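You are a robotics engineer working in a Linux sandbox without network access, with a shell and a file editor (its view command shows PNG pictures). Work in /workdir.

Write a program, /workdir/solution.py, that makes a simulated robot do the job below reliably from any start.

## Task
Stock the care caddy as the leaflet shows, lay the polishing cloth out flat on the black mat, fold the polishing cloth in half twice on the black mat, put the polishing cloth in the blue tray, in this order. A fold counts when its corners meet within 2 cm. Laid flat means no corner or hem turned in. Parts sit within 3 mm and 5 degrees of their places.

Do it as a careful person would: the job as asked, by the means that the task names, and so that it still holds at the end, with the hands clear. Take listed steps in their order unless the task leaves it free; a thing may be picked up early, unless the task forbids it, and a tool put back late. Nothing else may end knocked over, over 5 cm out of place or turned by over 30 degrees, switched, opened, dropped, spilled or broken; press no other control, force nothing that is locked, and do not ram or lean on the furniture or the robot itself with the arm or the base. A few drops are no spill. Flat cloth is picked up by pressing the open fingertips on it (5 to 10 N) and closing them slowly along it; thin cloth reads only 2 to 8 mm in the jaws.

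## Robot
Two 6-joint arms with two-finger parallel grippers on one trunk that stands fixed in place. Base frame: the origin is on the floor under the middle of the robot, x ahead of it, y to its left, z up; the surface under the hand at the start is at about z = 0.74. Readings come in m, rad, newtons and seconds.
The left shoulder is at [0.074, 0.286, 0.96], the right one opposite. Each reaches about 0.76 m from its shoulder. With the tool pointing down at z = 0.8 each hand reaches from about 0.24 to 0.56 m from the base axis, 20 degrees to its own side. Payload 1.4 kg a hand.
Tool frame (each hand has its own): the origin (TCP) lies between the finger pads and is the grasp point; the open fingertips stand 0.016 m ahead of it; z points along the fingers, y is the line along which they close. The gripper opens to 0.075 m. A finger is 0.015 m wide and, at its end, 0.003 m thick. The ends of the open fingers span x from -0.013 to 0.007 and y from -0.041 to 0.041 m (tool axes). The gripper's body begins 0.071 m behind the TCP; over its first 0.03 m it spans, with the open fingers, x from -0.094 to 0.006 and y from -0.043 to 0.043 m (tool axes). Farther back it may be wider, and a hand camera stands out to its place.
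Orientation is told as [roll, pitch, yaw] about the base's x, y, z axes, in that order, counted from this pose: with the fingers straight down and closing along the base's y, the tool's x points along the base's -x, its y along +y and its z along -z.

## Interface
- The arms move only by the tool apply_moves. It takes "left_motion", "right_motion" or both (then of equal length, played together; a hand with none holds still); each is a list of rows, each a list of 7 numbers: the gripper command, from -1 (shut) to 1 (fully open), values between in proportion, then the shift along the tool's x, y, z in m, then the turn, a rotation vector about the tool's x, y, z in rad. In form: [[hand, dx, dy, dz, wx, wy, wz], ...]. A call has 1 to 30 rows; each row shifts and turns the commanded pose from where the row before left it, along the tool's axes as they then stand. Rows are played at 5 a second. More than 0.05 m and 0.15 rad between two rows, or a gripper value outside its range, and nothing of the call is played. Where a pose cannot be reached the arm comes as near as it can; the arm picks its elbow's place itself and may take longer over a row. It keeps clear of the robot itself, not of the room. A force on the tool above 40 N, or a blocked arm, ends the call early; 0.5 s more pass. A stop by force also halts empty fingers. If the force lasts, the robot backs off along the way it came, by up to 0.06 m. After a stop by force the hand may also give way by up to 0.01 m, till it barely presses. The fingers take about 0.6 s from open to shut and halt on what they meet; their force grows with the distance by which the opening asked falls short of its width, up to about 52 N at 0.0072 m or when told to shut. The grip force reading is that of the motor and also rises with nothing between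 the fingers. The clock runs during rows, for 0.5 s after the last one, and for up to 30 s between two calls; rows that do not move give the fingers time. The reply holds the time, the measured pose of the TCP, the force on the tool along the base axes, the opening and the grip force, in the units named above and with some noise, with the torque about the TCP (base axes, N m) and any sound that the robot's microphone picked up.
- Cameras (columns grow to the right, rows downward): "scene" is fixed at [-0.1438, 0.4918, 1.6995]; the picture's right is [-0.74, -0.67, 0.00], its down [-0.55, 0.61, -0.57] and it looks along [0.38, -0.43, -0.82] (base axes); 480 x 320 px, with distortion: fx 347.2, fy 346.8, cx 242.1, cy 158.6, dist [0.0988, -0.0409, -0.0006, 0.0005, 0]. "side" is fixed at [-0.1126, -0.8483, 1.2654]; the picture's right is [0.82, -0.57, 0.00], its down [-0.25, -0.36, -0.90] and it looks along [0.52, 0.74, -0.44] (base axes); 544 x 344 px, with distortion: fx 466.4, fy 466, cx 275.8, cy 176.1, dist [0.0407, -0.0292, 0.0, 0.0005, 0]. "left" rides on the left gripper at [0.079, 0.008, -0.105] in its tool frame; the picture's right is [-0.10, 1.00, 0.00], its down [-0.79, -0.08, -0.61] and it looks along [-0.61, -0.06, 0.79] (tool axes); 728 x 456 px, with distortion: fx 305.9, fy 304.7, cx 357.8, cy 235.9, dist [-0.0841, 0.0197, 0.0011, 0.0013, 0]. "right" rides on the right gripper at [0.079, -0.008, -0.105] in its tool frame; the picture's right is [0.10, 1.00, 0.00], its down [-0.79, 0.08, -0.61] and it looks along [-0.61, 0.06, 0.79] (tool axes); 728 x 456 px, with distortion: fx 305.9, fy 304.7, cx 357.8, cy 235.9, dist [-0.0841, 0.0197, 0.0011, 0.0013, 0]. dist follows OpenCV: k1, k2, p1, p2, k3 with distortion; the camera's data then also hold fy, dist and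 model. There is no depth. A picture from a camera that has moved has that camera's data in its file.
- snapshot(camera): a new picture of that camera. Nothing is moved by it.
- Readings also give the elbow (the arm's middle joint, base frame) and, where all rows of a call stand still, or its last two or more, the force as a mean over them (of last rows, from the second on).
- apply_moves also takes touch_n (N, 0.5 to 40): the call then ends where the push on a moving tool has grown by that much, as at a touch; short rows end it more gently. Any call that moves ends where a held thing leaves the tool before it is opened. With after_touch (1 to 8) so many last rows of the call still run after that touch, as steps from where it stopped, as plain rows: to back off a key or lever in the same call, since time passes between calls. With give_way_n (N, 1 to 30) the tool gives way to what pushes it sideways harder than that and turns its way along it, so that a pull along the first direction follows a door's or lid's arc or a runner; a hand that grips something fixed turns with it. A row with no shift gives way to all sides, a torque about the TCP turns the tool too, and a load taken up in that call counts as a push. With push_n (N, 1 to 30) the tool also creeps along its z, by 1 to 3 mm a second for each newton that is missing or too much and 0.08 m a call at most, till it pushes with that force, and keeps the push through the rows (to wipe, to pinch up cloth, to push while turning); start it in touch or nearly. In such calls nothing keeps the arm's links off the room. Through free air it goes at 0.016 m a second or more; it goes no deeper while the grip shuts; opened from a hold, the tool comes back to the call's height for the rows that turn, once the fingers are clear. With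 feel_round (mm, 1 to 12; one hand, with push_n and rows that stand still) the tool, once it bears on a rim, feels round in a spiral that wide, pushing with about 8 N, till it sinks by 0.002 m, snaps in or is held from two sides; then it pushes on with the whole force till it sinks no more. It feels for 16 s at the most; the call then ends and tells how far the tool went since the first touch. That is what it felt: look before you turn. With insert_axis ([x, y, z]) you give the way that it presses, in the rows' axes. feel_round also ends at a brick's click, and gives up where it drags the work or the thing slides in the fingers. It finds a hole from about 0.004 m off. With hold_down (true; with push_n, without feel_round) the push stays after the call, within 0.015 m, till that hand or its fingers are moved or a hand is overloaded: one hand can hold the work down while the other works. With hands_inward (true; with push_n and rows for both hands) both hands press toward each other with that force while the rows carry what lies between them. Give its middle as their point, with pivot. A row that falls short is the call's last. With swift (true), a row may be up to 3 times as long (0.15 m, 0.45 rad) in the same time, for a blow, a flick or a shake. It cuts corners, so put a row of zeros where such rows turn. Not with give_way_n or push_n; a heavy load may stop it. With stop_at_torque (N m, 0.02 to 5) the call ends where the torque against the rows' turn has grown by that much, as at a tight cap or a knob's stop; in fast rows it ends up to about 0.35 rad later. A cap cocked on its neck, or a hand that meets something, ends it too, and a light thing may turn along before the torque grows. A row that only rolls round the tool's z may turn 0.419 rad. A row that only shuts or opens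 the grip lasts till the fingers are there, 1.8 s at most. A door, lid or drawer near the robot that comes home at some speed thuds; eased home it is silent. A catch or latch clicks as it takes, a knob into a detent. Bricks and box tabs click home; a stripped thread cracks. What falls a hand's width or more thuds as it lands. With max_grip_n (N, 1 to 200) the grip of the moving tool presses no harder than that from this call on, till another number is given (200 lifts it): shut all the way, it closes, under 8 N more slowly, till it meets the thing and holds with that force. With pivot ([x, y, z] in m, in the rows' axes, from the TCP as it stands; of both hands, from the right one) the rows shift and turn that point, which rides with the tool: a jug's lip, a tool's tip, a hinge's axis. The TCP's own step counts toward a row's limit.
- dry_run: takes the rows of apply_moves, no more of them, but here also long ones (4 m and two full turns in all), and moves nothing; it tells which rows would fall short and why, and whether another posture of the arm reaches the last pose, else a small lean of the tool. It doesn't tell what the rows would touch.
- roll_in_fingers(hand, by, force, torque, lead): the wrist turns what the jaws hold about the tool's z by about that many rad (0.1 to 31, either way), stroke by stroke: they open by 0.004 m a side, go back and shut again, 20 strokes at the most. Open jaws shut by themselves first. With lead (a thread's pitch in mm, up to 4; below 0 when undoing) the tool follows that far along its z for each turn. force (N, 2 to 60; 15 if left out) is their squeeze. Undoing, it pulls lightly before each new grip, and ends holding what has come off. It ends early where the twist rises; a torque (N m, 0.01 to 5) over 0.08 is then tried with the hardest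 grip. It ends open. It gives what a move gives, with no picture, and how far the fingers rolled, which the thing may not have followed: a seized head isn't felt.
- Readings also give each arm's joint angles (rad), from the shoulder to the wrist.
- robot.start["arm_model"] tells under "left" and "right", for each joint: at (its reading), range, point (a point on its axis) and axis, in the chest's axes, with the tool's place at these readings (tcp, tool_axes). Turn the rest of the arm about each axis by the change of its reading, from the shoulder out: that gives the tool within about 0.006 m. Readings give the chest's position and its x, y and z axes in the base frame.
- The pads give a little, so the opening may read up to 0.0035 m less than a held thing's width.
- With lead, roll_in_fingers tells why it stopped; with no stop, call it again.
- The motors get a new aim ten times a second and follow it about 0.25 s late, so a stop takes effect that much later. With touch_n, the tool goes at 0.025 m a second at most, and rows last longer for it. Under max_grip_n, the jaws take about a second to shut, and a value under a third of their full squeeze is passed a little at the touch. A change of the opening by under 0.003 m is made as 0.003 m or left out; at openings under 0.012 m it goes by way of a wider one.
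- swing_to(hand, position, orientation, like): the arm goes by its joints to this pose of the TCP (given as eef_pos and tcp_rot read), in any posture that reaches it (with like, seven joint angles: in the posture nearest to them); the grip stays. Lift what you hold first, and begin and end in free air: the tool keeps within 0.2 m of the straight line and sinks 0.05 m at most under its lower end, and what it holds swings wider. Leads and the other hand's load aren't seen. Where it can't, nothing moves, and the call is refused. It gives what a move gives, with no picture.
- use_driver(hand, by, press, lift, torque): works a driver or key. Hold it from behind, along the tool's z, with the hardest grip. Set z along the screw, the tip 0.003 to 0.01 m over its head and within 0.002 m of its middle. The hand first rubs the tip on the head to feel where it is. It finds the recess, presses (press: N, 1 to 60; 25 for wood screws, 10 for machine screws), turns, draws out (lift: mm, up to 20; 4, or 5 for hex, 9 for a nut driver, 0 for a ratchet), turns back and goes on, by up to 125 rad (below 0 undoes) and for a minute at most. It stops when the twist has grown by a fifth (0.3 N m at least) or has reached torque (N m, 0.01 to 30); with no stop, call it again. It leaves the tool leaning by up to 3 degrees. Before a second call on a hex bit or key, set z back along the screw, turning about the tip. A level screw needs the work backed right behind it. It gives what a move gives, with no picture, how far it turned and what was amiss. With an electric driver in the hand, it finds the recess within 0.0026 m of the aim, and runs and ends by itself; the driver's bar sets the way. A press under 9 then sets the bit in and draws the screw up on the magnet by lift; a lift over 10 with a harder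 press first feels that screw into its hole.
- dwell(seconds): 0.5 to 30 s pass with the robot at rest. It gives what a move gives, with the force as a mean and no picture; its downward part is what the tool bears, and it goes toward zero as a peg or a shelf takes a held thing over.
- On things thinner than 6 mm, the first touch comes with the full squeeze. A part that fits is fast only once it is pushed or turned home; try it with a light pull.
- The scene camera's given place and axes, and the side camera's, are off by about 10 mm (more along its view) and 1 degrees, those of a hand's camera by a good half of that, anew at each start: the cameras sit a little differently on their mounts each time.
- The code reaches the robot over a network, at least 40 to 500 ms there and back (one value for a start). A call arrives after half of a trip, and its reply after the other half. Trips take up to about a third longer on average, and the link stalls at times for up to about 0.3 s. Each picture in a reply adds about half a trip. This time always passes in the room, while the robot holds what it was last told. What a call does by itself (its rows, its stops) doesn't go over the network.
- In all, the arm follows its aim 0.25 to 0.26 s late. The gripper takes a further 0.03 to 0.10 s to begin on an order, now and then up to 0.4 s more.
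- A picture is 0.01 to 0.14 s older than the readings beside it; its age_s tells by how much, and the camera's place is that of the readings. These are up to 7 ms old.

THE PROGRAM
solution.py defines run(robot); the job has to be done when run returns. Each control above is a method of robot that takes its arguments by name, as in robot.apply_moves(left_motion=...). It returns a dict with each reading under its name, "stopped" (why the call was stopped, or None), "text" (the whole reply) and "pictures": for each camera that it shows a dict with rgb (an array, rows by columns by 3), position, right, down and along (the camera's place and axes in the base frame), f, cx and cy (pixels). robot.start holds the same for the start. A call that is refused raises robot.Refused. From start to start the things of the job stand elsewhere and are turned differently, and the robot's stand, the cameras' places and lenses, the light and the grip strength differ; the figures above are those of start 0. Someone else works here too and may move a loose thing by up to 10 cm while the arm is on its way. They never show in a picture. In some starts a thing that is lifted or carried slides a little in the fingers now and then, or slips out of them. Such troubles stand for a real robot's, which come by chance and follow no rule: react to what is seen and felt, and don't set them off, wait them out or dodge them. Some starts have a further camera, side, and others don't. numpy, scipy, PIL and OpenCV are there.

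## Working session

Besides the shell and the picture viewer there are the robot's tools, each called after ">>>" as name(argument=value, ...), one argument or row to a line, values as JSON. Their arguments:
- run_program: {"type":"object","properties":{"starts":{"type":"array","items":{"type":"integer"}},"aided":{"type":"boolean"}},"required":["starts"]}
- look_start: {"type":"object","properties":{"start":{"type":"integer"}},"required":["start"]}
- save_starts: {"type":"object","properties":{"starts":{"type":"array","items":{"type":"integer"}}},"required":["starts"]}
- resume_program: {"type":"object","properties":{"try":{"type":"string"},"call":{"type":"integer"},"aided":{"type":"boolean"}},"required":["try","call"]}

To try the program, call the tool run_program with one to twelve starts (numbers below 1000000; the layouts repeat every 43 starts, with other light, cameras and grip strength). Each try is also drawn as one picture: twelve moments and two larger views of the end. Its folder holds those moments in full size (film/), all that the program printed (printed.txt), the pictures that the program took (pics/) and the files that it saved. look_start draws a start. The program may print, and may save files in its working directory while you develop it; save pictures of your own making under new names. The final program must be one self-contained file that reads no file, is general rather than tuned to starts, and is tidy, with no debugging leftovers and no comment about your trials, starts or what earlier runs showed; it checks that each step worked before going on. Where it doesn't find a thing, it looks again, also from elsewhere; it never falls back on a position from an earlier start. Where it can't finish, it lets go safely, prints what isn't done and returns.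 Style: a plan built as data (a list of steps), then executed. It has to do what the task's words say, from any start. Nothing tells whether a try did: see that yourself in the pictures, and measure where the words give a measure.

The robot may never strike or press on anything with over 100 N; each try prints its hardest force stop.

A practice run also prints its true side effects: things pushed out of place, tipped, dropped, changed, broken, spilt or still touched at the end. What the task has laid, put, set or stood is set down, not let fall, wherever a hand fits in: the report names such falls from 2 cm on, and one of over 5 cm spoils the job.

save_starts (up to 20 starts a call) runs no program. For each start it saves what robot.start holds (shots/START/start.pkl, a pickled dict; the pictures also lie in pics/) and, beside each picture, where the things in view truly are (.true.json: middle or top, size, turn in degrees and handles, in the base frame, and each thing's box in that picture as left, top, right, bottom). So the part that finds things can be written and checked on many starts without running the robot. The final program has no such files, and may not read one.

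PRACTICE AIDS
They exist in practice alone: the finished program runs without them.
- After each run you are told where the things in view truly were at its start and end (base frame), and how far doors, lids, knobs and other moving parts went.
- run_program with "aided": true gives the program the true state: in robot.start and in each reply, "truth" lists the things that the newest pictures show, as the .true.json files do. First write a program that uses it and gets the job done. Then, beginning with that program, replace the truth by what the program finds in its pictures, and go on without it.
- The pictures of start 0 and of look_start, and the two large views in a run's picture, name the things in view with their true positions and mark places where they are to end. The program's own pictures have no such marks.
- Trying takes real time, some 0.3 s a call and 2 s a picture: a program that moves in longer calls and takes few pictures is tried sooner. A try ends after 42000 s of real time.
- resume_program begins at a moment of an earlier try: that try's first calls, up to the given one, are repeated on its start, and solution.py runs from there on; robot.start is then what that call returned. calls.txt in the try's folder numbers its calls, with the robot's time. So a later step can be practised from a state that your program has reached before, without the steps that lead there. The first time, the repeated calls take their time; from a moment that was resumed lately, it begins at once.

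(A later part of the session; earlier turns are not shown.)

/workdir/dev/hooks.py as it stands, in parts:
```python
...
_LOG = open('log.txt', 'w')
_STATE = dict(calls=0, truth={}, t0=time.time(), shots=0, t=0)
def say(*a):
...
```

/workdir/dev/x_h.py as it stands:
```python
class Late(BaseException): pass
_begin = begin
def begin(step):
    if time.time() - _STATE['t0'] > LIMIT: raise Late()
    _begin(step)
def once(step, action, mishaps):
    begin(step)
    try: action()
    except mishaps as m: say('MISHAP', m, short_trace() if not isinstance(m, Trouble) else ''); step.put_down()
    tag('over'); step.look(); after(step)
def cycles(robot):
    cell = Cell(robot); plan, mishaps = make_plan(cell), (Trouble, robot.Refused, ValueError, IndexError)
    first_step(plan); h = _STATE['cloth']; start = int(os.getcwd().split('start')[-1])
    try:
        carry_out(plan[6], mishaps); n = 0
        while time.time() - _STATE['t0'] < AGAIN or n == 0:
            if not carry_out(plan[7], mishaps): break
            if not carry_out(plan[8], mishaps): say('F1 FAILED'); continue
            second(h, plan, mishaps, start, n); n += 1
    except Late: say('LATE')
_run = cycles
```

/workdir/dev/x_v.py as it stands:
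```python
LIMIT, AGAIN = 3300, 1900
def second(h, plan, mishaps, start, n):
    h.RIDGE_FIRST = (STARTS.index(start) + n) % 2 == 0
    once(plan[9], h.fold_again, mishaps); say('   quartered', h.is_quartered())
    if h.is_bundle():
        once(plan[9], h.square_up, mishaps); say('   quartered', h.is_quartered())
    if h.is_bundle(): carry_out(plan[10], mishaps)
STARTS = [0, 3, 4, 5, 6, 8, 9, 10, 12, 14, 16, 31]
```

```bash
cd /workdir && sed -i "s/shots=0, t=0)/shots=0, t=0, label='G', was='')/" dev/hooks.py && dev/mk.sh dev/hooks.py dev/x_dev.py dev/x_smoke.py && for s in 23 31; do ./py dev/fake.py $s 1500 | cut -c1-200 | grep -A14 halved; done; echo "118 cloth" >> dev/resume.txt; dev/mk.sh dev/hooks.py dev/x_dev.py dev/x_h.py dev/x_v.py
```

```text
2873 solution.py
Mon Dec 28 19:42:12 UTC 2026
[349 t364.6 r10] halved True
[350 t364.6 r10]    side right lean 0 ridge first True
[352 t367.4 r10]    aim r [144,135,28] true from aim  355(0)
[362 t377.8 r10]    GOT r [109,109] off 0.0 w 3.0 tips 1.7 true  351(0)/358(2) z [-2,-3,43,-2]
[367 t382.4 r11]    aim r [108,106,81] true from aim  326(0)/327(1)/330(2)/502(3)
[377 t392.8 r11]    GOT r [106,103] off 1.9 w 3.0 tips 1.3 true  323(0)/323(1)/327(2)/499(3) z [-2,-3,43,-2]
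[379 t395.6 r11]    ST hang 0:[102,423,-151] 1:[178,385,-152] 2:[125,418,-106] 3:[151,592,-151] w [75,3]
[381 t399.0 r11]    ST laid 0:[100,223,-7] 1:[176,185,-8] 2:[123,218,38] 3:[149,392,-7] w [75,3]
[384 t402.8 r11] ok fold2 cpu 0.7 sim 38
[387 t406.8 r11] quartered True
[400 t422.4 r11] ok square cpu 0.2 sim 16
[402 t422.4 r11]    tray turn -3 cost 0.06
[416 t443.4 r12] ok put cpu 0.3 sim 21
[426 t454.6 r12] ok find in tray cpu 0.2 sim 2
[426 t454.6 r12] True False
[361 t354.2 r9] halved True
[362 t354.2 r9]    side left lean 0 ridge first True
[364 t357.2 r9]    aim l [133,135,20] true from aim  391(0)/361(2)
[374 t367.6 r9]    GOT l [99,105] off -2.7 w 3.0 tips -1.1 true  390(0)/360(2) z [-3,-3,-3,0]
[379 t372.2 r9]    aim l [109,109,71] true from aim  366(0)/315(1)/337(2)
[389 t382.6 r10]    GOT l [98,104] off -3.4 w 3.0 tips -4.6 true  370(0)/318(1)/341(2) z [-3,-3,-3,0]
[391 t385.0 r10]    ST hang 0:[133,422,-150] 1:[184,338,-150] 2:[111,399,-150] 3:[235,546,-147] w [3,75]
[393 t388.4 r10]    ST laid 0:[134,220,-4] 1:[185,136,-4] 2:[112,197,-4] 3:[236,344,-1] w [3,75]
[396 t392.2 r10] ok fold2 cpu 0.7 sim 38
[399 t395.2 r10] quartered True
[412 t409.6 r10] ok square cpu 0.2 sim 14
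[414 t409.6 r10]    tray turn -2 cost 0.05
[428 t428.4 r10] ok put cpu 0.3 sim 19
[438 t438.6 r11] ok find in tray cpu 0.2 sim 2
[438 t438.6 r11] True True
2872 solution.py
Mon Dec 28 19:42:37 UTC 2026
```

>>> run_program(
  starts=[0,3,4,5,6,8,9,10,12,14,16,31],
  aided=true,
)

```text
start 0: the program ran to its end; ended at 542 s after 384 calls; force stops 0; side effects: none; picture: runs/118_start0/film.png
truly, at the start (base frame, m): floor oil bottle middle [0.245, -0.443, 0.79], turned -50.0 degrees; beeswax jar middle [0.261, -0.24, 0.76], turned -5.0 degrees; felt buffer middle [0.305, -0.36, 0.764], turned 150.0 degrees; light stain pot middle [0.306, -0.436, 0.763], turned -168.0 degrees; dark stain pot middle [0.224, -0.334, 0.763], turned -3.0 degrees; polishing cloth middle [0.533, 0.367, 0.763], its own corners [[0.502, 0.348, 0.741], [0.568, 0.28, 0.741], [0.49, 0.31, 0.763], [0.569, 0.472, 0.741]], 20% lying open; black mat top [0.353, 0.03, 0.744], turned -90.0 degrees; tray top [0.276, 0.393, 0.744], turned -92.0 degrees; care caddy middle [0.423, -0.295, 0.753], turned -90.0 degrees; leaflet middle [0.667, -0.212, 0.873], turned -90.0 degrees; blue tray middle [0.276, 0.393, 0.75], turned -92.0 degrees; yellow plug middle [0.33, -0.58, 0.747], turned -90.0 degrees
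truly, at the end (base frame, m): floor oil bottle middle [0.245, -0.443, 0.79], turned -50.0 degrees; beeswax jar middle [0.261, -0.24, 0.76], turned -5.0 degrees; felt buffer middle [0.305, -0.36, 0.764], turned 150.0 degrees; light stain pot middle [0.306, -0.436, 0.763], turned -168.0 degrees; dark stain pot middle [0.224, -0.334, 0.763], turned -3.0 degrees; polishing cloth middle [0.258, 0.423, 0.751], its own corners [[0.294, 0.316, 0.745], [0.318, 0.366, 0.748], [0.335, 0.384, 0.75], [0.3, 0.327, 0.745]], 28% lying open; black mat top [0.353, 0.03, 0.744], turned -90.0 degrees; tray top [0.276, 0.393, 0.744], turned -92.0 degrees; blue tray middle [0.276, 0.393, 0.75], turned -92.0 degrees; shipping label middle [0.323, 0.655, 0.815], turned -90.0 degrees; care caddy middle [0.423, -0.295, 0.753], turned -90.0 degrees; label feeder middle [0.349, 0.655, 0.777], turned -90.0 degrees; yellow plug middle [0.33, -0.58, 0.747], turned -90.0 degrees; yellow lead middle [0.231, -0.61, 0.743]; yellow plug middle [0.33, -0.64, 0.747], turned -90.0 degrees; gypsum cube middle [0.423, -0.648, 0.775], turned -90.0 degrees

start 3: the program ran to its end; ended at 598 s after 333 calls; force stops 0; side effects: none; picture: runs/118_start3/film.png
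truly, at the start (base frame, m): floor oil bottle middle [0.404, -0.382, 0.79], turned 58.0 degrees; beeswax jar middle [0.401, -0.254, 0.76], turned -99.0 degrees; felt buffer middle [0.393, -0.475, 0.764], turned -170.0 degrees; light stain pot middle [0.322, -0.268, 0.763], turned 163.0 degrees; dark stain pot middle [0.312, -0.328, 0.763], turned -30.0 degrees; polishing cloth middle [0.616, 0.365, 0.762], its own corners [[0.574, 0.357, 0.741], [0.579, 0.265, 0.741], [0.554, 0.365, 0.775], [0.708, 0.442, 0.741]], 21% lying open; black mat top [0.453, 0.03, 0.744], turned -90.0 degrees; tray top [0.393, 0.389, 0.744], turned -86.0 degrees; care caddy middle [0.523, -0.295, 0.753], turned -90.0 degrees; blue tray middle [0.393, 0.389, 0.75], turned -86.0 degrees; yellow plug middle [0.43, -0.58, 0.747], turned -90.0 degrees
truly, at the end (base frame, m): floor oil bottle middle [0.404, -0.382, 0.79], turned 58.0 degrees; beeswax jar middle [0.401, -0.254, 0.76], turned -99.0 degrees; felt buffer middle [0.393, -0.475, 0.764], turned -170.0 degrees; light stain pot middle [0.322, -0.268, 0.763], turned 163.0 degrees; dark stain pot middle [0.312, -0.328, 0.763], turned -30.0 degrees; polishing cloth middle [0.434, 0.012, 0.746], its own corners [[0.565, 0.154, 0.757], [0.288, 0.15, 0.753], [0.299, -0.134, 0.751], [0.568, -0.112, 0.745]], 97% lying open; black mat top [0.453, 0.03, 0.744], turned -90.0 degrees; tray top [0.393, 0.389, 0.744], turned -86.0 degrees; care caddy middle [0.523, -0.295, 0.753], turned -90.0 degrees; blue tray middle [0.393, 0.389, 0.75], turned -86.0 degrees; leaflet middle [0.767, -0.142, 0.873], turned -103.0 degrees

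start 4: the program ran to its end; ended at 440 s after 322 calls; force stops 0; side effects: none; picture: runs/118_start4/film.png
truly, at the start (base frame, m): floor oil bottle middle [0.307, -0.371, 0.79], turned -9.0 degrees; beeswax jar middle [0.217, -0.405, 0.76], turned -30.0 degrees; felt buffer middle [0.242, -0.295, 0.764], turned 134.0 degrees; light stain pot middle [0.311, -0.217, 0.763], turned -86.0 degrees; dark stain pot middle [0.202, -0.18, 0.763], turned -34.0 degrees; polishing cloth middle [0.54, 0.347, 0.757], its own corners [[0.495, 0.348, 0.741], [0.536, 0.25, 0.741], [0.476, 0.334, 0.753], [0.635, 0.452, 0.742]], 24% lying open; black mat top [0.353, 0.03, 0.744], turned -90.0 degrees; tray top [0.282, 0.381, 0.744], turned -91.0 degrees; care caddy middle [0.423, -0.295, 0.753], turned -90.0 degrees; blue tray middle [0.282, 0.381, 0.75], turned -91.0 degrees; leaflet middle [0.706, -0.135, 0.873], turned -89.0 degrees
truly, at the end (base frame, m): floor oil bottle middle [0.307, -0.371, 0.79], turned -9.0 degrees; beeswax jar middle [0.217, -0.405, 0.76], turned -30.0 degrees; felt buffer middle [0.242, -0.295, 0.764], turned 134.0 degrees; light stain pot middle [0.311, -0.217, 0.763], turned -86.0 degrees; dark stain pot middle [0.202, -0.18, 0.763], turned -34.0 degrees; polishing cloth middle [0.285, 0.393, 0.754], its own corners [[0.369, 0.335, 0.756], [0.321, 0.314, 0.745], [0.312, 0.306, 0.745], [0.335, 0.312, 0.75]], 26% lying open; black mat top [0.353, 0.03, 0.744], turned -90.0 degrees; tray top [0.282, 0.381, 0.744], turned -91.0 degrees; blue tray middle [0.282, 0.381, 0.75], turned -91.0 degrees; shipping label middle [0.323, 0.655, 0.815], turned -90.0 degrees; label feeder middle [0.349, 0.655, 0.777], turned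 -90.0 degrees; care caddy middle [0.423, -0.295, 0.753], turned -90.0 degrees; yellow plug middle [0.33, -0.58, 0.747], turned -90.0 degrees; yellow lead middle [0.231, -0.61, 0.743]; yellow plug middle [0.33, -0.64, 0.747], turned -90.0 degrees; gypsum cube middle [0.423, -0.648, 0.775], turned -90.0 degrees
lay the polishing cloth out flat on the black mat: the cloth did not come up in the fingers

start 5: the program ran to its end; ended at 425 s after 226 calls; force stops 0; side effects: none; picture: runs/118_start5/film.png
truly, at the start (base frame, m): floor oil bottle middle [0.219, -0.456, 0.79], turned -174.0 degrees; beeswax jar middle [0.288, -0.432, 0.76], turned 9.0 degrees; felt buffer middle [0.3, -0.551, 0.764], turned -9.0 degrees; light stain pot middle [0.24, -0.352, 0.763], turned -49.0 degrees; dark stain pot middle [0.279, -0.297, 0.763], turned -172.0 degrees; polishing cloth middle [0.47, 0.301, 0.76], its own corners [[0.431, 0.285, 0.741], [0.487, 0.192, 0.741], [0.421, 0.252, 0.747], [0.538, 0.385, 0.743]], 22% lying open; black mat top [0.353, -0.07, 0.744], turned -90.0 degrees; tray top [0.283, 0.285, 0.744], turned -92.0 degrees; care caddy middle [0.423, -0.395, 0.753], turned -90.0 degrees; blue tray middle [0.283, 0.285, 0.75], turned -92.0 degrees; leaflet middle [0.679, -0.193, 0.873], turned -100.0 degrees
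truly, at the end (base frame, m): floor oil bottle middle [0.219, -0.456, 0.79], turned -174.0 degrees; beeswax jar middle [0.288, -0.432, 0.76], turned 9.0 degrees; felt buffer middle [0.3, -0.551, 0.764], turned -9.0 degrees; light stain pot middle [0.24, -0.352, 0.763], turned -49.0 degrees; dark stain pot middle [0.279, -0.297, 0.763], turned -172.0 degrees; polishing cloth middle [0.263, 0.299, 0.751], its own corners [[0.284, 0.209, 0.756], [0.288, 0.204, 0.754], [0.308, 0.211, 0.755], [0.312, 0.233, 0.753]], 26% lying open; black mat top [0.353, -0.07, 0.744], turned -90.0 degrees; tray top [0.283, 0.285, 0.744], turned -92.0 degrees; blue tray middle [0.283, 0.285, 0.75], turned -92.0 degrees; shipping label middle [0.323, 0.555, 0.815], turned -90.0 degrees; label feeder middle [0.349, 0.555, 0.777], turned -90.0 degrees; care caddy middle [0.423, -0.395, 0.753], turned -90.0 degrees; yellow plug middle [0.33, -0.68, 0.747], turned -90.0 degrees; yellow lead middle [0.231, -0.71, 0.743]; yellow plug middle [0.33, -0.74, 0.747], turned -90.0 degrees; gypsum cube middle [0.423, -0.748, 0.775], turned -90.0 degrees

start 6: the program ran to its end; ended at 574 s after 387 calls; force stops 0; side effects: none; picture: runs/118_start6/film.png
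truly, at the start (base frame, m): floor oil bottle middle [0.309, -0.447, 0.79], turned -6.0 degrees; beeswax jar middle [0.295, -0.328, 0.76], turned 137.0 degrees; felt buffer middle [0.302, -0.516, 0.764], turned -2.0 degrees; light stain pot middle [0.369, -0.465, 0.763], turned 84.0 degrees; dark stain pot middle [0.365, -0.536, 0.763], turned -110.0 degrees; polishing cloth middle [0.581, 0.294, 0.765], its own corners [[0.548, 0.274, 0.741], [0.604, 0.203, 0.741], [0.543, 0.254, 0.771], [0.629, 0.4, 0.742]], 22% lying open; black mat top [0.403, -0.07, 0.744], turned -90.0 degrees; tray top [0.348, 0.296, 0.744], turned -97.0 degrees; yellow lead middle [0.281, -0.71, 0.743]; yellow plug middle [0.38, -0.68, 0.747], turned -90.0 degrees; care caddy middle [0.473, -0.395, 0.753], turned -90.0 degrees; blue tray middle [0.348, 0.296, 0.75], turned -97.0 degrees; yellow plug middle [0.38, -0.74, 0.747], turned -90.0 degrees; gypsum cube middle [0.473, -0.748, 0.775], turned -90.0 degrees; red plug middle [0.38, -0.824, 0.747], turned -90.0 degrees
truly, at the end (base frame, m): floor oil bottle middle [0.309, -0.447, 0.79], turned -6.0 degrees; beeswax jar middle [0.295, -0.328, 0.76], turned 137.0 degrees; felt buffer middle [0.302, -0.516, 0.764], turned -2.0 degrees; light stain pot middle [0.369, -0.465, 0.763], turned 84.0 degrees; dark stain pot middle [0.365, -0.536, 0.763], turned -110.0 degrees; polishing cloth middle [0.455, -0.03, 0.748], its own corners [[0.354, 0.135, 0.743], [0.322, -0.125, 0.765], [0.573, -0.184, 0.749], [0.545, 0.09, 0.746]], 86% lying open; black mat top [0.403, -0.07, 0.744], turned -90.0 degrees; tray top [0.348, 0.296, 0.744], turned -97.0 degrees; blue tray middle [0.348, 0.296, 0.75], turned -97.0 degrees; care caddy middle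 [0.473, -0.395, 0.753], turned -90.0 degrees
lay the polishing cloth out flat on the black mat: the cloth did not come up in the fingers

start 8: the program ran to its end; ended at 325 s after 247 calls; force stops 0; side effects: none; picture: runs/118_start8/film.png
truly, at the start (base frame, m): floor oil bottle middle [0.314, -0.403, 0.79], turned -117.0 degrees; beeswax jar middle [0.422, -0.539, 0.76], turned 117.0 degrees; felt buffer middle [0.393, -0.356, 0.764], turned 5.0 degrees; light stain pot middle [0.314, -0.329, 0.763], turned 89.0 degrees; dark stain pot middle [0.355, -0.461, 0.763], turned -173.0 degrees; polishing cloth middle [0.61, 0.236, 0.764], its own corners [[0.577, 0.231, 0.741], [0.613, 0.154, 0.741], [0.541, 0.197, 0.779], [0.698, 0.308, 0.741]], 18% lying open; black mat top [0.453, -0.07, 0.744], turned -90.0 degrees; tray top [0.41, 0.253, 0.744], turned -87.0 degrees; care caddy middle [0.523, -0.395, 0.753], turned -90.0 degrees; blue tray middle [0.41, 0.253, 0.75], turned -87.0 degrees
truly, at the end (base frame, m): floor oil bottle middle [0.314, -0.403, 0.79], turned -117.0 degrees; beeswax jar middle [0.422, -0.539, 0.76], turned 117.0 degrees; felt buffer middle [0.393, -0.356, 0.764], turned 5.0 degrees; light stain pot middle [0.314, -0.329, 0.763], turned 89.0 degrees; dark stain pot middle [0.355, -0.461, 0.763], turned -173.0 degrees; polishing cloth middle [0.395, 0.263, 0.758], its own corners [[0.495, 0.27, 0.758], [0.45, 0.212, 0.758], [0.446, 0.174, 0.752], [0.435, 0.18, 0.75]], 23% lying open; black mat top [0.453, -0.07, 0.744], turned -90.0 degrees; tray top [0.41, 0.253, 0.744], turned -87.0 degrees; blue tray middle [0.41, 0.253, 0.75], turned -87.0 degrees; shipping label middle [0.423, 0.555, 0.815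], turned -90.0 degrees; yellow lead middle [0.331, -0.71, 0.743]; yellow plug middle [0.43, -0.68, 0.747], turned -90.0 degrees; care caddy middle [0.523, -0.395, 0.753], turned -90.0 degrees; label feeder middle [0.449, 0.555, 0.777], turned -90.0 degrees; yellow plug middle [0.43, -0.74, 0.747], turned -90.0 degrees; gypsum cube middle [0.523, -0.748, 0.775], turned -90.0 degrees

start 9: the program ran to its end; ended at 598 s after 330 calls; force stops 1, the hardest at 40 N; side effects: none; picture: runs/118_start9/film.png
truly, at the start (base frame, m): floor oil bottle middle [0.324, -0.547, 0.79], turned -156.0 degrees; beeswax jar middle [0.315, -0.471, 0.76], turned 107.0 degrees; felt buffer middle [0.333, -0.379, 0.764], turned -130.0 degrees; light stain pot middle [0.252, -0.58, 0.763], turned 94.0 degrees; dark stain pot middle [0.256, -0.387, 0.763], turned 142.0 degrees; polishing cloth middle [0.548, 0.21, 0.762], its own corners [[0.517, 0.223, 0.741], [0.555, 0.114, 0.741], [0.501, 0.158, 0.741], [0.605, 0.262, 0.741]], 19% lying open; black mat top [0.403, -0.12, 0.744], turned -90.0 degrees; tray top [0.329, 0.221, 0.744], turned -88.0 degrees; care caddy middle [0.473, -0.445, 0.753], turned -90.0 degrees; blue tray middle [0.329, 0.221, 0.75], turned -88.0 degrees
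truly, at the end (base frame, m): floor oil bottle middle [0.324, -0.547, 0.79], turned -156.0 degrees; beeswax jar middle [0.315, -0.471, 0.76], turned 107.0 degrees; felt buffer middle [0.333, -0.379, 0.764], turned -130.0 degrees; light stain pot middle [0.252, -0.58, 0.763], turned 94.0 degrees; dark stain pot middle [0.256, -0.387, 0.763], turned 142.0 degrees; polishing cloth middle [0.318, 0.235, 0.755], its own corners [[0.397, 0.202, 0.745], [0.342, 0.186, 0.748], [0.383, 0.141, 0.745], [0.391, 0.171, 0.745]], 27% lying open; black mat top [0.403, -0.12, 0.744], turned -90.0 degrees; tray top [0.329, 0.221, 0.744], turned -88.0 degrees; blue tray middle [0.329, 0.221, 0.75], turned -88.0 degrees; shipping label middle [0.373, 0.505, 0.815], turned -90.0 degrees; care caddy middle [0.473, -0.445, 0.753], turned -90.0 degrees; yellow plug middle [0.38, -0.73, 0.747], turned -90.0 degrees; yellow lead middle [0.282, -0.76, 0.743]; label feeder middle [0.399, 0.505, 0.777], turned -90.0 degrees; yellow plug middle [0.38, -0.79, 0.747], turned -90.0 degrees; gypsum cube middle [0.473, -0.798, 0.775], turned -90.0 degrees

start 10: the program ran to its end; ended at 630 s after 366 calls; force stops 0; side effects: none; picture: runs/118_start10/film.png
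truly, at the start (base frame, m): floor oil bottle middle [0.415, -0.574, 0.79], turned 154.0 degrees; beeswax jar middle [0.33, -0.544, 0.76], turned 46.0 degrees; felt buffer middle [0.315, -0.364, 0.764], turned -82.0 degrees; light stain pot middle [0.391, -0.47, 0.763], turned 41.0 degrees; dark stain pot middle [0.294, -0.432, 0.763], turned -51.0 degrees; polishing cloth middle [0.607, 0.242, 0.761], its own corners [[0.564, 0.253, 0.741], [0.574, 0.16, 0.741], [0.548, 0.187, 0.785], [0.707, 0.316, 0.741]], 24% lying open; black mat top [0.453, -0.12, 0.744], turned -90.0 degrees; tray top [0.402, 0.21, 0.744], turned -79.0 degrees; blue tray middle [0.402, 0.21, 0.75], turned -79.0 degrees; yellow lead middle [0.331, -0.76, 0.743]; yellow plug middle [0.43, -0.73, 0.747], turned -90.0 degrees; care caddy middle [0.523, -0.445, 0.753], turned -90.0 degrees; yellow plug middle [0.43, -0.79, 0.747], turned -90.0 degrees
truly, at the end (base frame, m): floor oil bottle middle [0.415, -0.574, 0.79], turned 154.0 degrees; beeswax jar middle [0.33, -0.544, 0.76], turned 46.0 degrees; felt buffer middle [0.315, -0.364, 0.764], turned -82.0 degrees; light stain pot middle [0.391, -0.47, 0.763], turned 41.0 degrees; dark stain pot middle [0.294, -0.432, 0.763], turned -51.0 degrees; polishing cloth middle [0.402, -0.161, 0.753], its own corners [[0.37, -0.342, 0.741], [0.407, -0.209, 0.755], [0.411, 0.049, 0.749], [0.381, -0.176, 0.77]], 41% lying open; black mat top [0.453, -0.12, 0.744], turned -90.0 degrees; tray top [0.402, 0.21, 0.744], turned -79.0 degrees; blue tray middle [0.402, 0.21, 0.75], turned -79.0 degrees; care caddy middle [0.523, -0.445, 0.753], turned -90.0 degrees

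start 12: the program ran to its end; ended at 585 s after 318 calls; force stops 0; side effects: none; picture: runs/118_start12/film.png
truly, at the start (base frame, m): floor oil bottle middle [0.396, -0.382, 0.79], turned -71.0 degrees; beeswax jar middle [0.357, -0.251, 0.76], turned -92.0 degrees; felt buffer middle [0.27, -0.161, 0.764], turned -46.0 degrees; light stain pot middle [0.27, -0.324, 0.763], turned 178.0 degrees; dark stain pot middle [0.349, -0.177, 0.763], turned 33.0 degrees; polishing cloth middle [0.57, 0.461, 0.761], its own corners [[0.537, 0.453, 0.741], [0.571, 0.369, 0.741], [0.518, 0.409, 0.758], [0.655, 0.545, 0.741]], 20% lying open; black mat top [0.403, 0.08, 0.744], turned -90.0 degrees; tray top [0.364, 0.423, 0.744], turned -93.0 degrees; care caddy middle [0.473, -0.245, 0.753], turned -90.0 degrees; blue tray middle [0.364, 0.423, 0.75], turned -93.0 degrees
truly, at the end (base frame, m): floor oil bottle middle [0.396, -0.382, 0.79], turned -71.0 degrees; beeswax jar middle [0.357, -0.251, 0.76], turned -92.0 degrees; felt buffer middle [0.27, -0.161, 0.764], turned -46.0 degrees; light stain pot middle [0.27, -0.324, 0.763], turned 178.0 degrees; dark stain pot middle [0.349, -0.177, 0.763], turned 33.0 degrees; polishing cloth middle [0.441, 0.057, 0.746], its own corners [[0.302, 0.201, 0.748], [0.304, -0.083, 0.745], [0.578, -0.082, 0.748], [0.581, 0.195, 0.745]], 95% lying open; black mat top [0.403, 0.08, 0.744], turned -90.0 degrees; tray top [0.364, 0.423, 0.744], turned -93.0 degrees; blue tray middle [0.364, 0.423, 0.75], turned -93.0 degrees; care caddy middle [0.473, -0.245, 0.753], turned -90.0 degrees

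start 14: the program ran to its end; ended at 519 s after 406 calls; force stops 0; side effects: none; picture: runs/118_start14/film.png
truly, at the start (base frame, m): floor oil bottle middle [0.288, -0.133, 0.79], turned -80.0 degrees; beeswax jar middle [0.344, -0.224, 0.76], turned -92.0 degrees; felt buffer middle [0.359, -0.381, 0.764], turned 71.0 degrees; light stain pot middle [0.284, -0.256, 0.763], turned 92.0 degrees; dark stain pot middle [0.277, -0.311, 0.763], turned 167.0 degrees; polishing cloth middle [0.598, 0.437, 0.767], its own corners [[0.548, 0.444, 0.741], [0.558, 0.351, 0.741], [0.522, 0.401, 0.754], [0.678, 0.462, 0.741]], 17% lying open; black mat top [0.403, 0.08, 0.744], turned -90.0 degrees; tray top [0.355, 0.415, 0.744], turned -88.0 degrees; care caddy middle [0.473, -0.245, 0.753], turned -90.0 degrees; blue tray middle [0.355, 0.415, 0.75], turned -88.0 degrees; leaflet middle [0.705, -0.165, 0.873], turned -92.0 degrees
truly, at the end (base frame, m): floor oil bottle middle [0.288, -0.133, 0.79], turned -80.0 degrees; beeswax jar middle [0.344, -0.224, 0.76], turned -92.0 degrees; felt buffer middle [0.359, -0.381, 0.764], turned 71.0 degrees; light stain pot middle [0.284, -0.256, 0.763], turned 92.0 degrees; dark stain pot middle [0.277, -0.311, 0.763], turned 167.0 degrees; polishing cloth middle [0.347, 0.42, 0.752], its own corners [[0.4, 0.348, 0.745], [0.388, 0.337, 0.745], [0.401, 0.331, 0.747], [0.409, 0.349, 0.756]], 25% lying open; black mat top [0.403, 0.08, 0.744], turned -90.0 degrees; tray top [0.355, 0.415, 0.744], turned -88.0 degrees; blue tray middle [0.355, 0.415, 0.75], turned -88.0 degrees; shipping label middle [0.373, 0.705, 0.815], turned -90.0 degrees; care caddy middle [0.473, -0.245, 0.753], turned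 -90.0 degrees; label feeder middle [0.399, 0.705, 0.777], turned -90.0 degrees; yellow plug middle [0.38, -0.53, 0.747], turned -90.0 degrees; yellow lead middle [0.281, -0.56, 0.743]; yellow plug middle [0.38, -0.59, 0.747], turned -90.0 degrees; gypsum cube middle [0.473, -0.598, 0.775], turned -90.0 degrees

start 16: the program ran to its end; ended at 364 s after 256 calls; force stops 0; side effects: none; picture: runs/118_start16/film.png
truly, at the start (base frame, m): floor oil bottle middle [0.284, -0.37, 0.79], turned 11.0 degrees; beeswax jar middle [0.386, -0.521, 0.76], turned -122.0 degrees; felt buffer middle [0.316, -0.277, 0.764], turned 179.0 degrees; light stain pot middle [0.292, -0.46, 0.763], turned 91.0 degrees; dark stain pot middle [0.354, -0.451, 0.763], turned 8.0 degrees; polishing cloth middle [0.545, 0.357, 0.76], its own corners [[0.506, 0.346, 0.741], [0.556, 0.248, 0.741], [0.494, 0.32, 0.746], [0.612, 0.441, 0.742]], 21% lying open; black mat top [0.403, -0.02, 0.744], turned -90.0 degrees; tray top [0.335, 0.317, 0.744], turned -89.0 degrees; care caddy middle [0.473, -0.345, 0.753], turned -90.0 degrees; blue tray middle [0.335, 0.317, 0.75], turned -89.0 degrees; leaflet middle [0.7, -0.258, 0.873], turned -92.0 degrees
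truly, at the end (base frame, m): floor oil bottle middle [0.284, -0.37, 0.79], turned 11.0 degrees; beeswax jar middle [0.386, -0.521, 0.76], turned -122.0 degrees; felt buffer middle [0.316, -0.277, 0.764], turned 179.0 degrees; light stain pot middle [0.292, -0.46, 0.763], turned 91.0 degrees; dark stain pot middle [0.354, -0.451, 0.763], turned 8.0 degrees; polishing cloth middle [0.343, 0.053, 0.753], its own corners [[0.423, 0.102, 0.755], [0.409, -0.044, 0.745], [0.417, 0.018, 0.745], [0.367, 0.019, 0.745]], 30% lying open; black mat top [0.403, -0.02, 0.744], turned -90.0 degrees; tray top [0.335, 0.317, 0.744], turned -89.0 degrees; blue tray middle [0.335, 0.317, 0.75], turned -89.0 degrees; care caddy middle [0.473, -0.345, 0.753], turned -90.0 degrees; leaflet middle [0.7, -0.258, 0.873], turned -92.0 degrees

start 31: the program ran to its end; ended at 768 s after 483 calls; force stops 0; side effects: none; picture: runs/118_start31/film.png
truly, at the start (base frame, m): floor oil bottle middle [0.402, -0.193, 0.79], turned 108.0 degrees; beeswax jar middle [0.538, -0.387, 0.76], turned -135.0 degrees; felt buffer middle [0.457, -0.274, 0.764], turned -87.0 degrees; light stain pot middle [0.346, -0.372, 0.763], turned 152.0 degrees; dark stain pot middle [0.325, -0.162, 0.763], turned -75.0 degrees; polishing cloth middle [0.611, 0.411, 0.758], its own corners [[0.573, 0.403, 0.741], [0.624, 0.319, 0.741], [0.551, 0.38, 0.741], [0.675, 0.527, 0.744]], 23% lying open; black mat top [0.503, 0.08, 0.744], turned -90.0 degrees; tray top [0.447, 0.4, 0.744], turned -96.0 degrees; yellow lead middle [0.381, -0.56, 0.743]; yellow plug middle [0.48, -0.53, 0.747], turned -90.0 degrees; yellow plug middle [0.48, -0.59, 0.747], turned -90.0 degrees; blue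 tray middle [0.447, 0.4, 0.75], turned -96.0 degrees; red plug middle [0.48, -0.674, 0.747], turned -90.0 degrees; gypsum cube middle [0.573, -0.598, 0.775], turned -90.0 degrees; care caddy middle [0.573, -0.245, 0.753], turned -90.0 degrees; cement cube middle [0.573, -0.676, 0.775], turned -90.0 degrees
truly, at the end (base frame, m): floor oil bottle middle [0.402, -0.193, 0.79], turned 108.0 degrees; beeswax jar middle [0.538, -0.387, 0.76], turned -135.0 degrees; felt buffer middle [0.457, -0.274, 0.764], turned -87.0 degrees; light stain pot middle [0.346, -0.372, 0.763], turned 152.0 degrees; dark stain pot middle [0.325, -0.162, 0.763], turned -75.0 degrees; polishing cloth middle [0.564, 0.082, 0.748], its own corners [[0.471, 0.256, 0.745], [0.411, -0.014, 0.761], [0.662, -0.058, 0.745], [0.646, 0.121, 0.753]], 85% lying open; black mat top [0.503, 0.08, 0.744], turned -90.0 degrees; tray top [0.447, 0.4, 0.744], turned -96.0 degrees; blue tray middle [0.447, 0.4, 0.75], turned -96.0 degrees; care caddy middle [0.573, -0.245, 0.753], turned -90.0 degrees; leaflet middle [0.792, -0.157, 0.873], turned -99.0 degrees
lay the polishing cloth out flat on the black mat: the cloth is not where it was seen
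lay the polishing cloth out flat on the black mat: the cloth is not where it was seen
lay the polishing cloth out flat on the black mat: the cloth is not where it was seen
lay the polishing cloth out flat on the black mat: the cloth is not where it was seen
lay the polishing cloth out flat on the black mat: the cloth did not come up in the fingers
```

```bash
cd /workdir; for d in runs/118_*; do echo "== $(basename $d) $(grep -c 'STATE S' $d/log.txt)"; grep "STATE [FGT]\|GOT\|side\| ST \|FAILED\|MISHAP\|LATE" $d/log.txt | grep -v "STATE S" | cut -d']' -f2- | sed 's/STATE //; s/open [0-9.]* area [0-9.]* sides [^ ]* //; s/dent [0-9]* //; s/tips [-0-9.]* //; s/([0-3])//g; s/  */ /g; s/GOT \(.\) \[[0-9,]*\]/\1/; s/ z \[[-0-9,]*\]$//; s/ mat 1//' | cut -c1-125; done > /tmp/o.txt; wc /tmp/o.txt; head -c 9000 /tmp/o.txt
```

```text
 161 1352 7768 /tmp/o.txt
== 118_start0 9
 l off -1.4 w 2.1 true 117 128
 r off -8.2 w 2.1 true 127 112
 r off 11.4 w 2.4 true 139 87
 r off 4.0 w 2.7 true 136 98
 F9 fill 0.961 yaw -3 box [147,297] MEET {21:14,30:9}
 side left lean 0 ridge first True
 l off 11.1 w 2.7 true 173/177 172/170
 l off -0.8 w 8.1 true 170/172 179/178
 l off 0.2 w 8.7 true 174/174 178/176
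 l off -3.6 w 8.7 true 140/130 152/149
 l off -22.5 w 5.1 true 127/119 172/160
 l off -25.9 w 5.1 true 124/115 168/161
 ST hang 0:[73,55,-141] 1:[78,6,-110] 2:[91,-13,-86] 3:[72,48,-139] w [5,75]
 ST laid 0:[63,-118,-5] 1:[70,-102,4] 2:[84,-78,17] 3:[63,-115,-5] w [5,75]
 G10 fill 0.814 yaw -4 box [159,170] at [[-11,-34,1],[3,16,4],[16,41,18],[-7,-22,1]] MAX 82 xy 80
 G11 fill 0.796 yaw -6 box [160,171] at [[-12,-35,8],[3,16,4],[18,41,17],[-9,-21,1]] MAX 82 xy 82
 T12 fill 0.819 yaw -15 box [156,167] mat 0 at [[-18,-32,1],[6,18,4],[23,36,6],[-12,-21,1]] MAX 80 xy 79 tray [80,90] mid [3,
== 118_start10 16
 l off -2.7 w 2.1 true 118 137
 r off -0.5 w 2.2 true 129 117
 F8 fill 0.970 yaw 2 box [147,298] MEET {21:22,30:6}
 side right lean 0 ridge first False
 r off 4.5 w 3.7 true 146/142 116/133
 ST hang 0:[69,-3,-130] 1:[44,10,-123] 2:[76,24,-114] 3:[72,-3,-124] w [75,4]
 ST laid 0:[78,-118,-4] 1:[50,-119,-6] 2:[79,-98,-12] 3:[75,-126,-3] w [75,4]
 G9 fill 0.917 yaw 2 box [153,150] at [[8,-2,15],[-21,-6,9],[8,15,4],[6,-8,17]] MAX 35 xy 35
 G10 fill 0.928 yaw 2 box [151,152] at [[5,-5,9],[-19,-7,9],[8,15,2],[6,-3,13]] MAX 36 xy 35
 T11 fill 0.776 yaw 0 box [147,137] mat 0 at [[7,-12,9],[-16,-6,2],[3,13,1],[8,6,10]] MAX 28 xy 27 tray [86,89] mid [9,3] top
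 LATE
== 118_start12 11
 l off -5.0 w 2.0 true 112 137
 r off -9.1 w 2.3 true 114 124
 l off -0.5 w 2.3 true 100 119
 r off 4.7 w 2.3 true 124 108
 r off 9.3 w 2.3 true 129 105
 r off 5.4 w 7.8 true 126 110
 F10 fill 0.942 yaw 0 box [149,304] MEET {21:30,30:8}
 F1 FAILED
 LATE
== 118_start14 11
 l off -2.0 w 1.9 true 114 139
 r off 2.9 w 2.2 true 138 116
 F6 fill 0.966 yaw 1 box [148,295] MEET {10:9,32:8}
 MISHAP math domain error File "solution.py", line 2851, in once | File "solution.py", line 2573, in fold_again | ValueError:
 G7 fill 0.967 yaw 1 box [148,295] MEET {10:9,32:8}
 l off 0.1 w 1.9 true 114 135
 r off 4.1 w 2.2 true 139 115
 F13 fill 0.969 yaw 1 box [147,298] MEET {10:15,32:10}
 side left lean 0 ridge first True
 l off 7.6 w 5.1 true 184/182 167/179
 l off -4.1 w 2.9 true 178/171 176/187
 l off 5.0 w 3.2 true 137/132 108/126
 l off 0.5 w 6.1 true 124/121 103/120
 l off -2.4 w 6.4 true 117/113 90/111
 ST hang 0:[63,30,-70] 1:[68,23,-92] 2:[82,-4,-94] 3:[76,-39,-82] w [6,75]
 ST laid 0:[68,-46,-6] 1:[38,-46,-6] 2:[76,-87,5] 3:[67,-90,17] w [7,75]
 G14 fill 0.943 yaw 4 box [152,152] at [[4,14,1],[-26,15,1],[12,-26,10],[10,-3,29]] MAX 57 xy 56
 G15 fill 0.935 yaw 5 box [154,151] at [[4,14,1],[-27,15,1],[11,-24,6],[12,-4,27]] MAX 55 xy 54
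 T16 fill 0.828 yaw -14 box [157,157] mat 0 at [[1,7,1],[-12,-4,1],[2,-10,3],[9,8,12]] MAX 27 xy 24 tray [92,92] mid [-4,-7] 
== 118_start16 5
 l off 5.1 w 2.3 true 127 125
 r off 2.1 w 2.3 true 123 135
 l off 5.6 w 2.1 true 127 124
 l off 6.3 w 2.3 true 113 110
 l off -4.5 w 2.5 true 98 114
 F5 fill 0.957 yaw 2 box [146,294] MEET {21:7,30:13}
 side left lean 0 ridge first True
 l off -5.2 w 2.1 true 167/164 169/163
 l off 4.7 w 3.7 true 167/167 153/147
 l off 4.5 w 3.5 true 162/161 150/145
 l off -5.5 w 2.1 true 154/153 110/119
 l off 14.0 w 3.2 true 167/169 73/85
 l off 14.4 w 3.0 true 163/168 79/85
 ST hang 0:[72,23,-24] 1:[72,-27,-135] 2:[73,6,-147] 3:[29,3,-94] w [3,74]
 ST laid 0:[79,-4,0] 1:[50,-155,-2] 2:[69,-95,-4] 3:[18,-91,-6] w [3,74]
 G6 fill 0.803 yaw 5 box [156,180] MEET {20:83,21:64,30:100,31:73,32:50}
 G7 fill 0.806 yaw 4 box [156,183] MEET {20:84,21:62,30:100,31:75,32:50}
== 118_start3 11
 l off 1.3 w 2.2 true 144 102
 r off 5.7 w 2.2 true 117 135
 r off -5.0 w 2.6 true 98 136
 r off -12.4 w 2.9 true 84 136
 r off 1.2 w 2.9 true 84 109
 F6 fill 0.918 yaw -7 box [143,311] mat 0 MEET {10:21,32:59}
 F1 FAILED
 LATE
== 118_start31 25
 MISHAP the cloth is not where it was seen 
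 MISHAP the cloth is not where it was seen 
 MISHAP the cloth is not where it was seen 
 MISHAP the cloth is not where it was seen 
 MISHAP the cloth did not come up in the fingers 
 LATE
== 118_start4 10
 MISHAP the cloth did not come up in the fingers 
 l off -3.9 w 2.0 true 130 120
 r off -0.4 w 2.0 true 123 129
 F10 fill 0.976 yaw -2 box [148,294] MEET {21:4,30:5}
 side left lean 0 ridge first True
 l off 2.9 w 2.3 true 169/168 166/167
 l off -3.4 w 3.3 true 126/127 133/143
 ST hang 0:[90,-18,-93] 1:[55,15,-123] 2:[45,7,-147] 3:[64,-7,-117] w [3,75]
 ST laid 0:[74,-103,5] 1:[52,-99,-3] 2:[40,-117,-7] 3:[50,-115,-6] w [3,75]
 G11 fill 0.866 yaw 2 box [166,142] at [[19,7,14],[-3,7,5],[-13,-11,1],[-4,-5,3]] MAX 39 xy 37
 G12 fill 0.868 yaw 1 box [165,142] at [[17,8,19],[-2,7,4],[-13,-11,1],[-2,-4,5]] MAX 40 xy 36
 T13 fill 0.793 yaw -10 box [169,149] mat 0 at [[35,18,12],[-13,-3,1],[-22,-11,1],[1,-5,6]] MAX 65 xy 64 tray [93,84] mid [13
== 118_start5 5
 l off 2.6 w 2.1 true 137 115
 r off 2.1 w 2.0 true 113 141
 F5 fill 0.976 yaw 0 box [146,295] MEET {21:25,30:2}
 side left lean 0 ridge first False
 l off 3.1 w 8.1 true 139/130 116/137
 l off 3.4 w 8.4 true 140/131 115/134
 l off 3.5 w 3.2 true 138/128 111/133
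 ST hang 0:[59,-16,-125] 1:[64,-17,-119] 2:[72,1,-121] 3:[62,-11,-104] w [3,75]
 ST laid 0:[38,-133,-6] 1:[41,-128,-6] 2:[58,-112,-2] 3:[44,-117,-2] w [3,75]
 G6 fill 0.931 yaw 4 box [146,154] at [[-7,-9,11],[-5,-8,10],[13,7,12],[0,12,11]] MAX 26 xy 26
 G7 fill 0.933 yaw 11 box [146,153] at [[-5,-9,9],[-3,-9,5],[8,6,13],[0,12,15]] MAX 23 xy 22
 T8 fill 0.913 yaw -13 box [141,163] mat 0 at [[-14,-5,12],[-10,-10,10],[10,-3,11],[14,19,9]] MAX 38 xy 38 tray [84,91] mid [
== 118_start6 13
 l off -16.5 w 2.2 true 70 138
 r off 2.1 w 2.2 true 139 111
 l off 11.3 w 2.2 true 102 113
 l off 9.4 w 2.2 true 96 112
 l off 10.0 w 2.4 true 97 111
 F6 fill 0.908 yaw -3 box [161,303] MEET {21:54,30:24}
 F1 FAILED
 MISHAP the cloth did not come up in the fingers 
 LATE
== 118_start8 6
 l off -1.4 w 2.1 true 128 123
 r off 0.6 w 2.3 true 121 124
 F6 fill 0.958 yaw -3 box [144,296] MEET {10:24,32:7}
 side left lean 0 ridge first False
 l off 8.1 w 2.3 true 130/133 139/129
 l off 4.9 w 2.8 true 113/129 141/141
 l off -12.0 w 3.0 true 111/120 148/152
 ST hang 0:[80,15,-49] 1:[69,-8,-107] 2:[98,17,-114] 3:[93,30,-118] w [3,74]
 ST laid 0:[84,-47,-11] 1:[65,-102,-7] 2:[88,-109,-14] 3:[85,-77,-14] w [3,74]
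 G7 fill 0.850 yaw 10 box [166,157] at [[9,43,1],[-18,-15,11],[7,-29,1],[3,1,1]] MAX 72 xy 72
 G8 fill 0.851 yaw 10 box [166,156] at [[12,42,1],[-19,-13,13],[6,-28,3],[2,-2,1]] MAX 70 xy 70
 T9 fill 0.765 yaw -17 box [169,136] mat 0 at [[38,61,14],[-7,3,14],[-11,-35,8],[-22,-29,6]] MAX 108 xy 108 tray [101,86] mid
== 118_start9 7
 l off 9.4 w 2.2 true 118 108
 r off -1.4 w 2.2 true 127 121
 l off -8.8 w 2.2 true 103 129
 l off 2.7 w 2.4 true 105 108
 F7 fill 0.953 yaw 3 box [146,309] MEET {10:22,32:15}
 side left lean 0 ridge first True
 l off 0.1 w 3.8 true 186/174 170/176
 l off 4.5 w 8.1 true 181/170 166/175
 l off -1.1 w 3.0 true 167/156 161/172
 l off -7.7 w 3.5 true 133/122 114/119
 l off 0.3 w 7.0 true 168/156 114/117
 l off 0.7 w 3.5 true 160/146 103/118
 ST hang 0:[74,17,-84] 1:[25,19,-115] 2:[70,21,-141] 3:[71,-11,-127] w [4,74]
 ST laid 0:[77,-63,-9] 1:[15,-65,6] 2:[46,-129,-10] 3:[52,-131,-9] w [4,74]
 G8 fill 0.834 yaw -5 box [156,179] at [[27,29,1],[-35,33,16],[1,-30,1],[7,-32,2]] MAX 78 xy 77
 G9 fill 0.830 yaw -5 box [158,175] at [[29,29,1],[-34,32,16],[0,-29,1],[5,-33,5]] MAX 77 xy 76
 T10 fill 0.828 yaw 2 box [141,178] mat 0 at [[19,27,1],[-36,11,4],[5,-34,1],[13,-4,1]] MAX 63 xy 63 tray [85,96] mid [14,3] 
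```

```bash
cd /workdir && cat dev/vv.py; ls runs/118_start5/views | tr '\n' ' '; grep "STATE\|act" runs/118_start5/log.txt | cut -c1-230; which gcc g++ cc clang rustc; python3 -c "import numba" ; python3 -c "import mujoco"; nproc
```

```text
"""vv.py run_start:call[:to] ... : full views, upright"""
from lib import *
ims=[];labs=[]
for a in sys.argv[1:]:
    r,*n=a.split(':'); lo=int(n[0]); hi=int(n[-1])
    for f in sorted(glob.glob(f'runs/{r}/views/*.pkl'),key=lambda f:int(os.path.basename(f).split('_')[0])):
        if lo<=int(os.path.basename(f).split('_')[0])<=hi:
            v=load_view(f)
            if not str(v.tag).startswith(os.environ.get('T','')): continue
            im=marked(v) if v.truth.get('polishing cloth') else v.rgb[...,::-1].copy()
            if os.environ.get('HID'): im[v.hidden]//=2
            ims.append(im[::-1,::-1].copy()); labs.append(f"{r[4:]} {v.name} {v.tag}")
show(ims,int(os.environ.get('C',3)),int(os.environ.get('W',560)),labs)
002_left.pkl 003_right.pkl 005_left.pkl 006_right.pkl 008_left.pkl 009_right.pkl 011_left.pkl 012_right.pkl 014_left.pkl 015_right.pkl 017_left.pkl 019_left.pkl 021_left.pkl 024_left.pkl 037_left.pkl 038_right.pkl 041_left.pkl 042_right.pkl 063_left.pkl 064_right.pkl 071_left.pkl 072_right.pkl 091_left.pkl 092_right.pkl 095_right.pkl 096_left.pkl 109_right.pkl 110_left.pkl 122_left.pkl 123_right.pkl 126_left.pkl 127_right.pkl 137_left.pkl 138_right.pkl 144_left.pkl 145_right.pkl 148_left.pkl 155_left.pkl 159_left.pkl 167_left.pkl 171_left.pkl 181_left.pkl 183_left.pkl 185_left.pkl 190_left.pkl 191_right.pkl 194_right.pkl 206_left.pkl 207_right.pkl 209_left.pkl 212_left.pkl 224_left.pkl 226_left.pkl [21 t36.0 r68] STATE S0 open 0.22 area 0.0165 
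[22 t36.0 r72]   act drape 0.01 ['-']
[38 t79.4 r378] STATE S1 open 0.33 area 0.0276 
[39 t79.4 r383]   act hang 0.11 ['3', '-', 0.24]
[64 t130.9 r721] STATE S2 open 0.58 area 0.0467 
[69 t130.9 r735]   act hang 0.42 ['3', '-', 0.24]
[92 t186.8 r1076] STATE S3 open 0.9 area 0.0740 sides [280,263,257,288] fill 0.927 dent 6 yaw -1 off [30,2] miss [6,6,-6,9] blunt [2,6,3,2] true [-8,7,17,3] z [1,-3,1,1]
[92 t186.8 r1076]   act tauten ()
[123 t229.9 r1261] STATE S4 open 0.99 area 0.0810 sides [286,287,280,281] fill 0.973 dent 3 yaw -1 off [7,-1] miss [-1,3,1,2] blunt [2,3,2,3] true [-13,7,10,-6] z [1,1,1,1]
[145 t267.9 r1457] STATE F5 open 0.5 area 0.0420 sides [147,289,141,292] fill 0.976 dent 1 yaw 0 box [146,295] mat 1 MEET {21:25,30:2} z [5,1,3,6]
[191 t347.0 r1981] STATE G6 open 0.27 area 0.0210 sides [146,155,142,140] fill 0.931 dent 5 yaw 4 box [146,154] mat 1 at [[-7,-9,11],[-5,-8,10],[13,7,12],[0,12,11]] MAX 26 xy 26
[207 t381.1 r2162] STATE G7 open 0.26 area 0.0208 sides [144,154,143,139] fill 0.933 dent 4 yaw 11 box [146,153] mat 1 at [[-5,-9,9],[-3,-9,5],[8,6,13],[0,12,15]] MAX 23 xy 22
[226 t424.5 r2430] STATE T8 open 0.26 area 0.0209 sides [139,170,140,136] fill 0.913 dent 6 yaw -13 box [141,163] mat 0 at [[-14,-5,12],[-10,-10,10],[10,-3,11],[14,19,9]] MAX 38 xy 38 tray [84,91] mid [-7,-1] top 0.776
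2which: no gcc in (/usr/local/sbin:/usr/local/bin:/usr/sbin:/usr/bin:/sbin:/bin)
which: no g++ in (/usr/local/sbin:/usr/local/bin:/usr/sbin:/usr/bin:/sbin:/bin)
which: no cc in (/usr/local/sbin:/usr/local/bin:/usr/sbin:/usr/bin:/sbin:/bin)
which: no clang in (/usr/local/sbin:/usr/local/bin:/usr/sbin:/usr/bin:/sbin:/bin)
which: no rustc in (/usr/local/sbin:/usr/local/bin:/usr/sbin:/usr/bin:/sbin:/bin)
Traceback (most recent call last):
  File "<string>", line 1, in <module>
    import numba
ModuleNotFoundError: No module named 'numba'
```

```bash
cd /workdir && C=3 W=620 ./py dev/vv.py 118_start5:122 118_start5:137:145 118_start5:148 118_start5:181:185 118_start5:194
```

```text
(no output)
```

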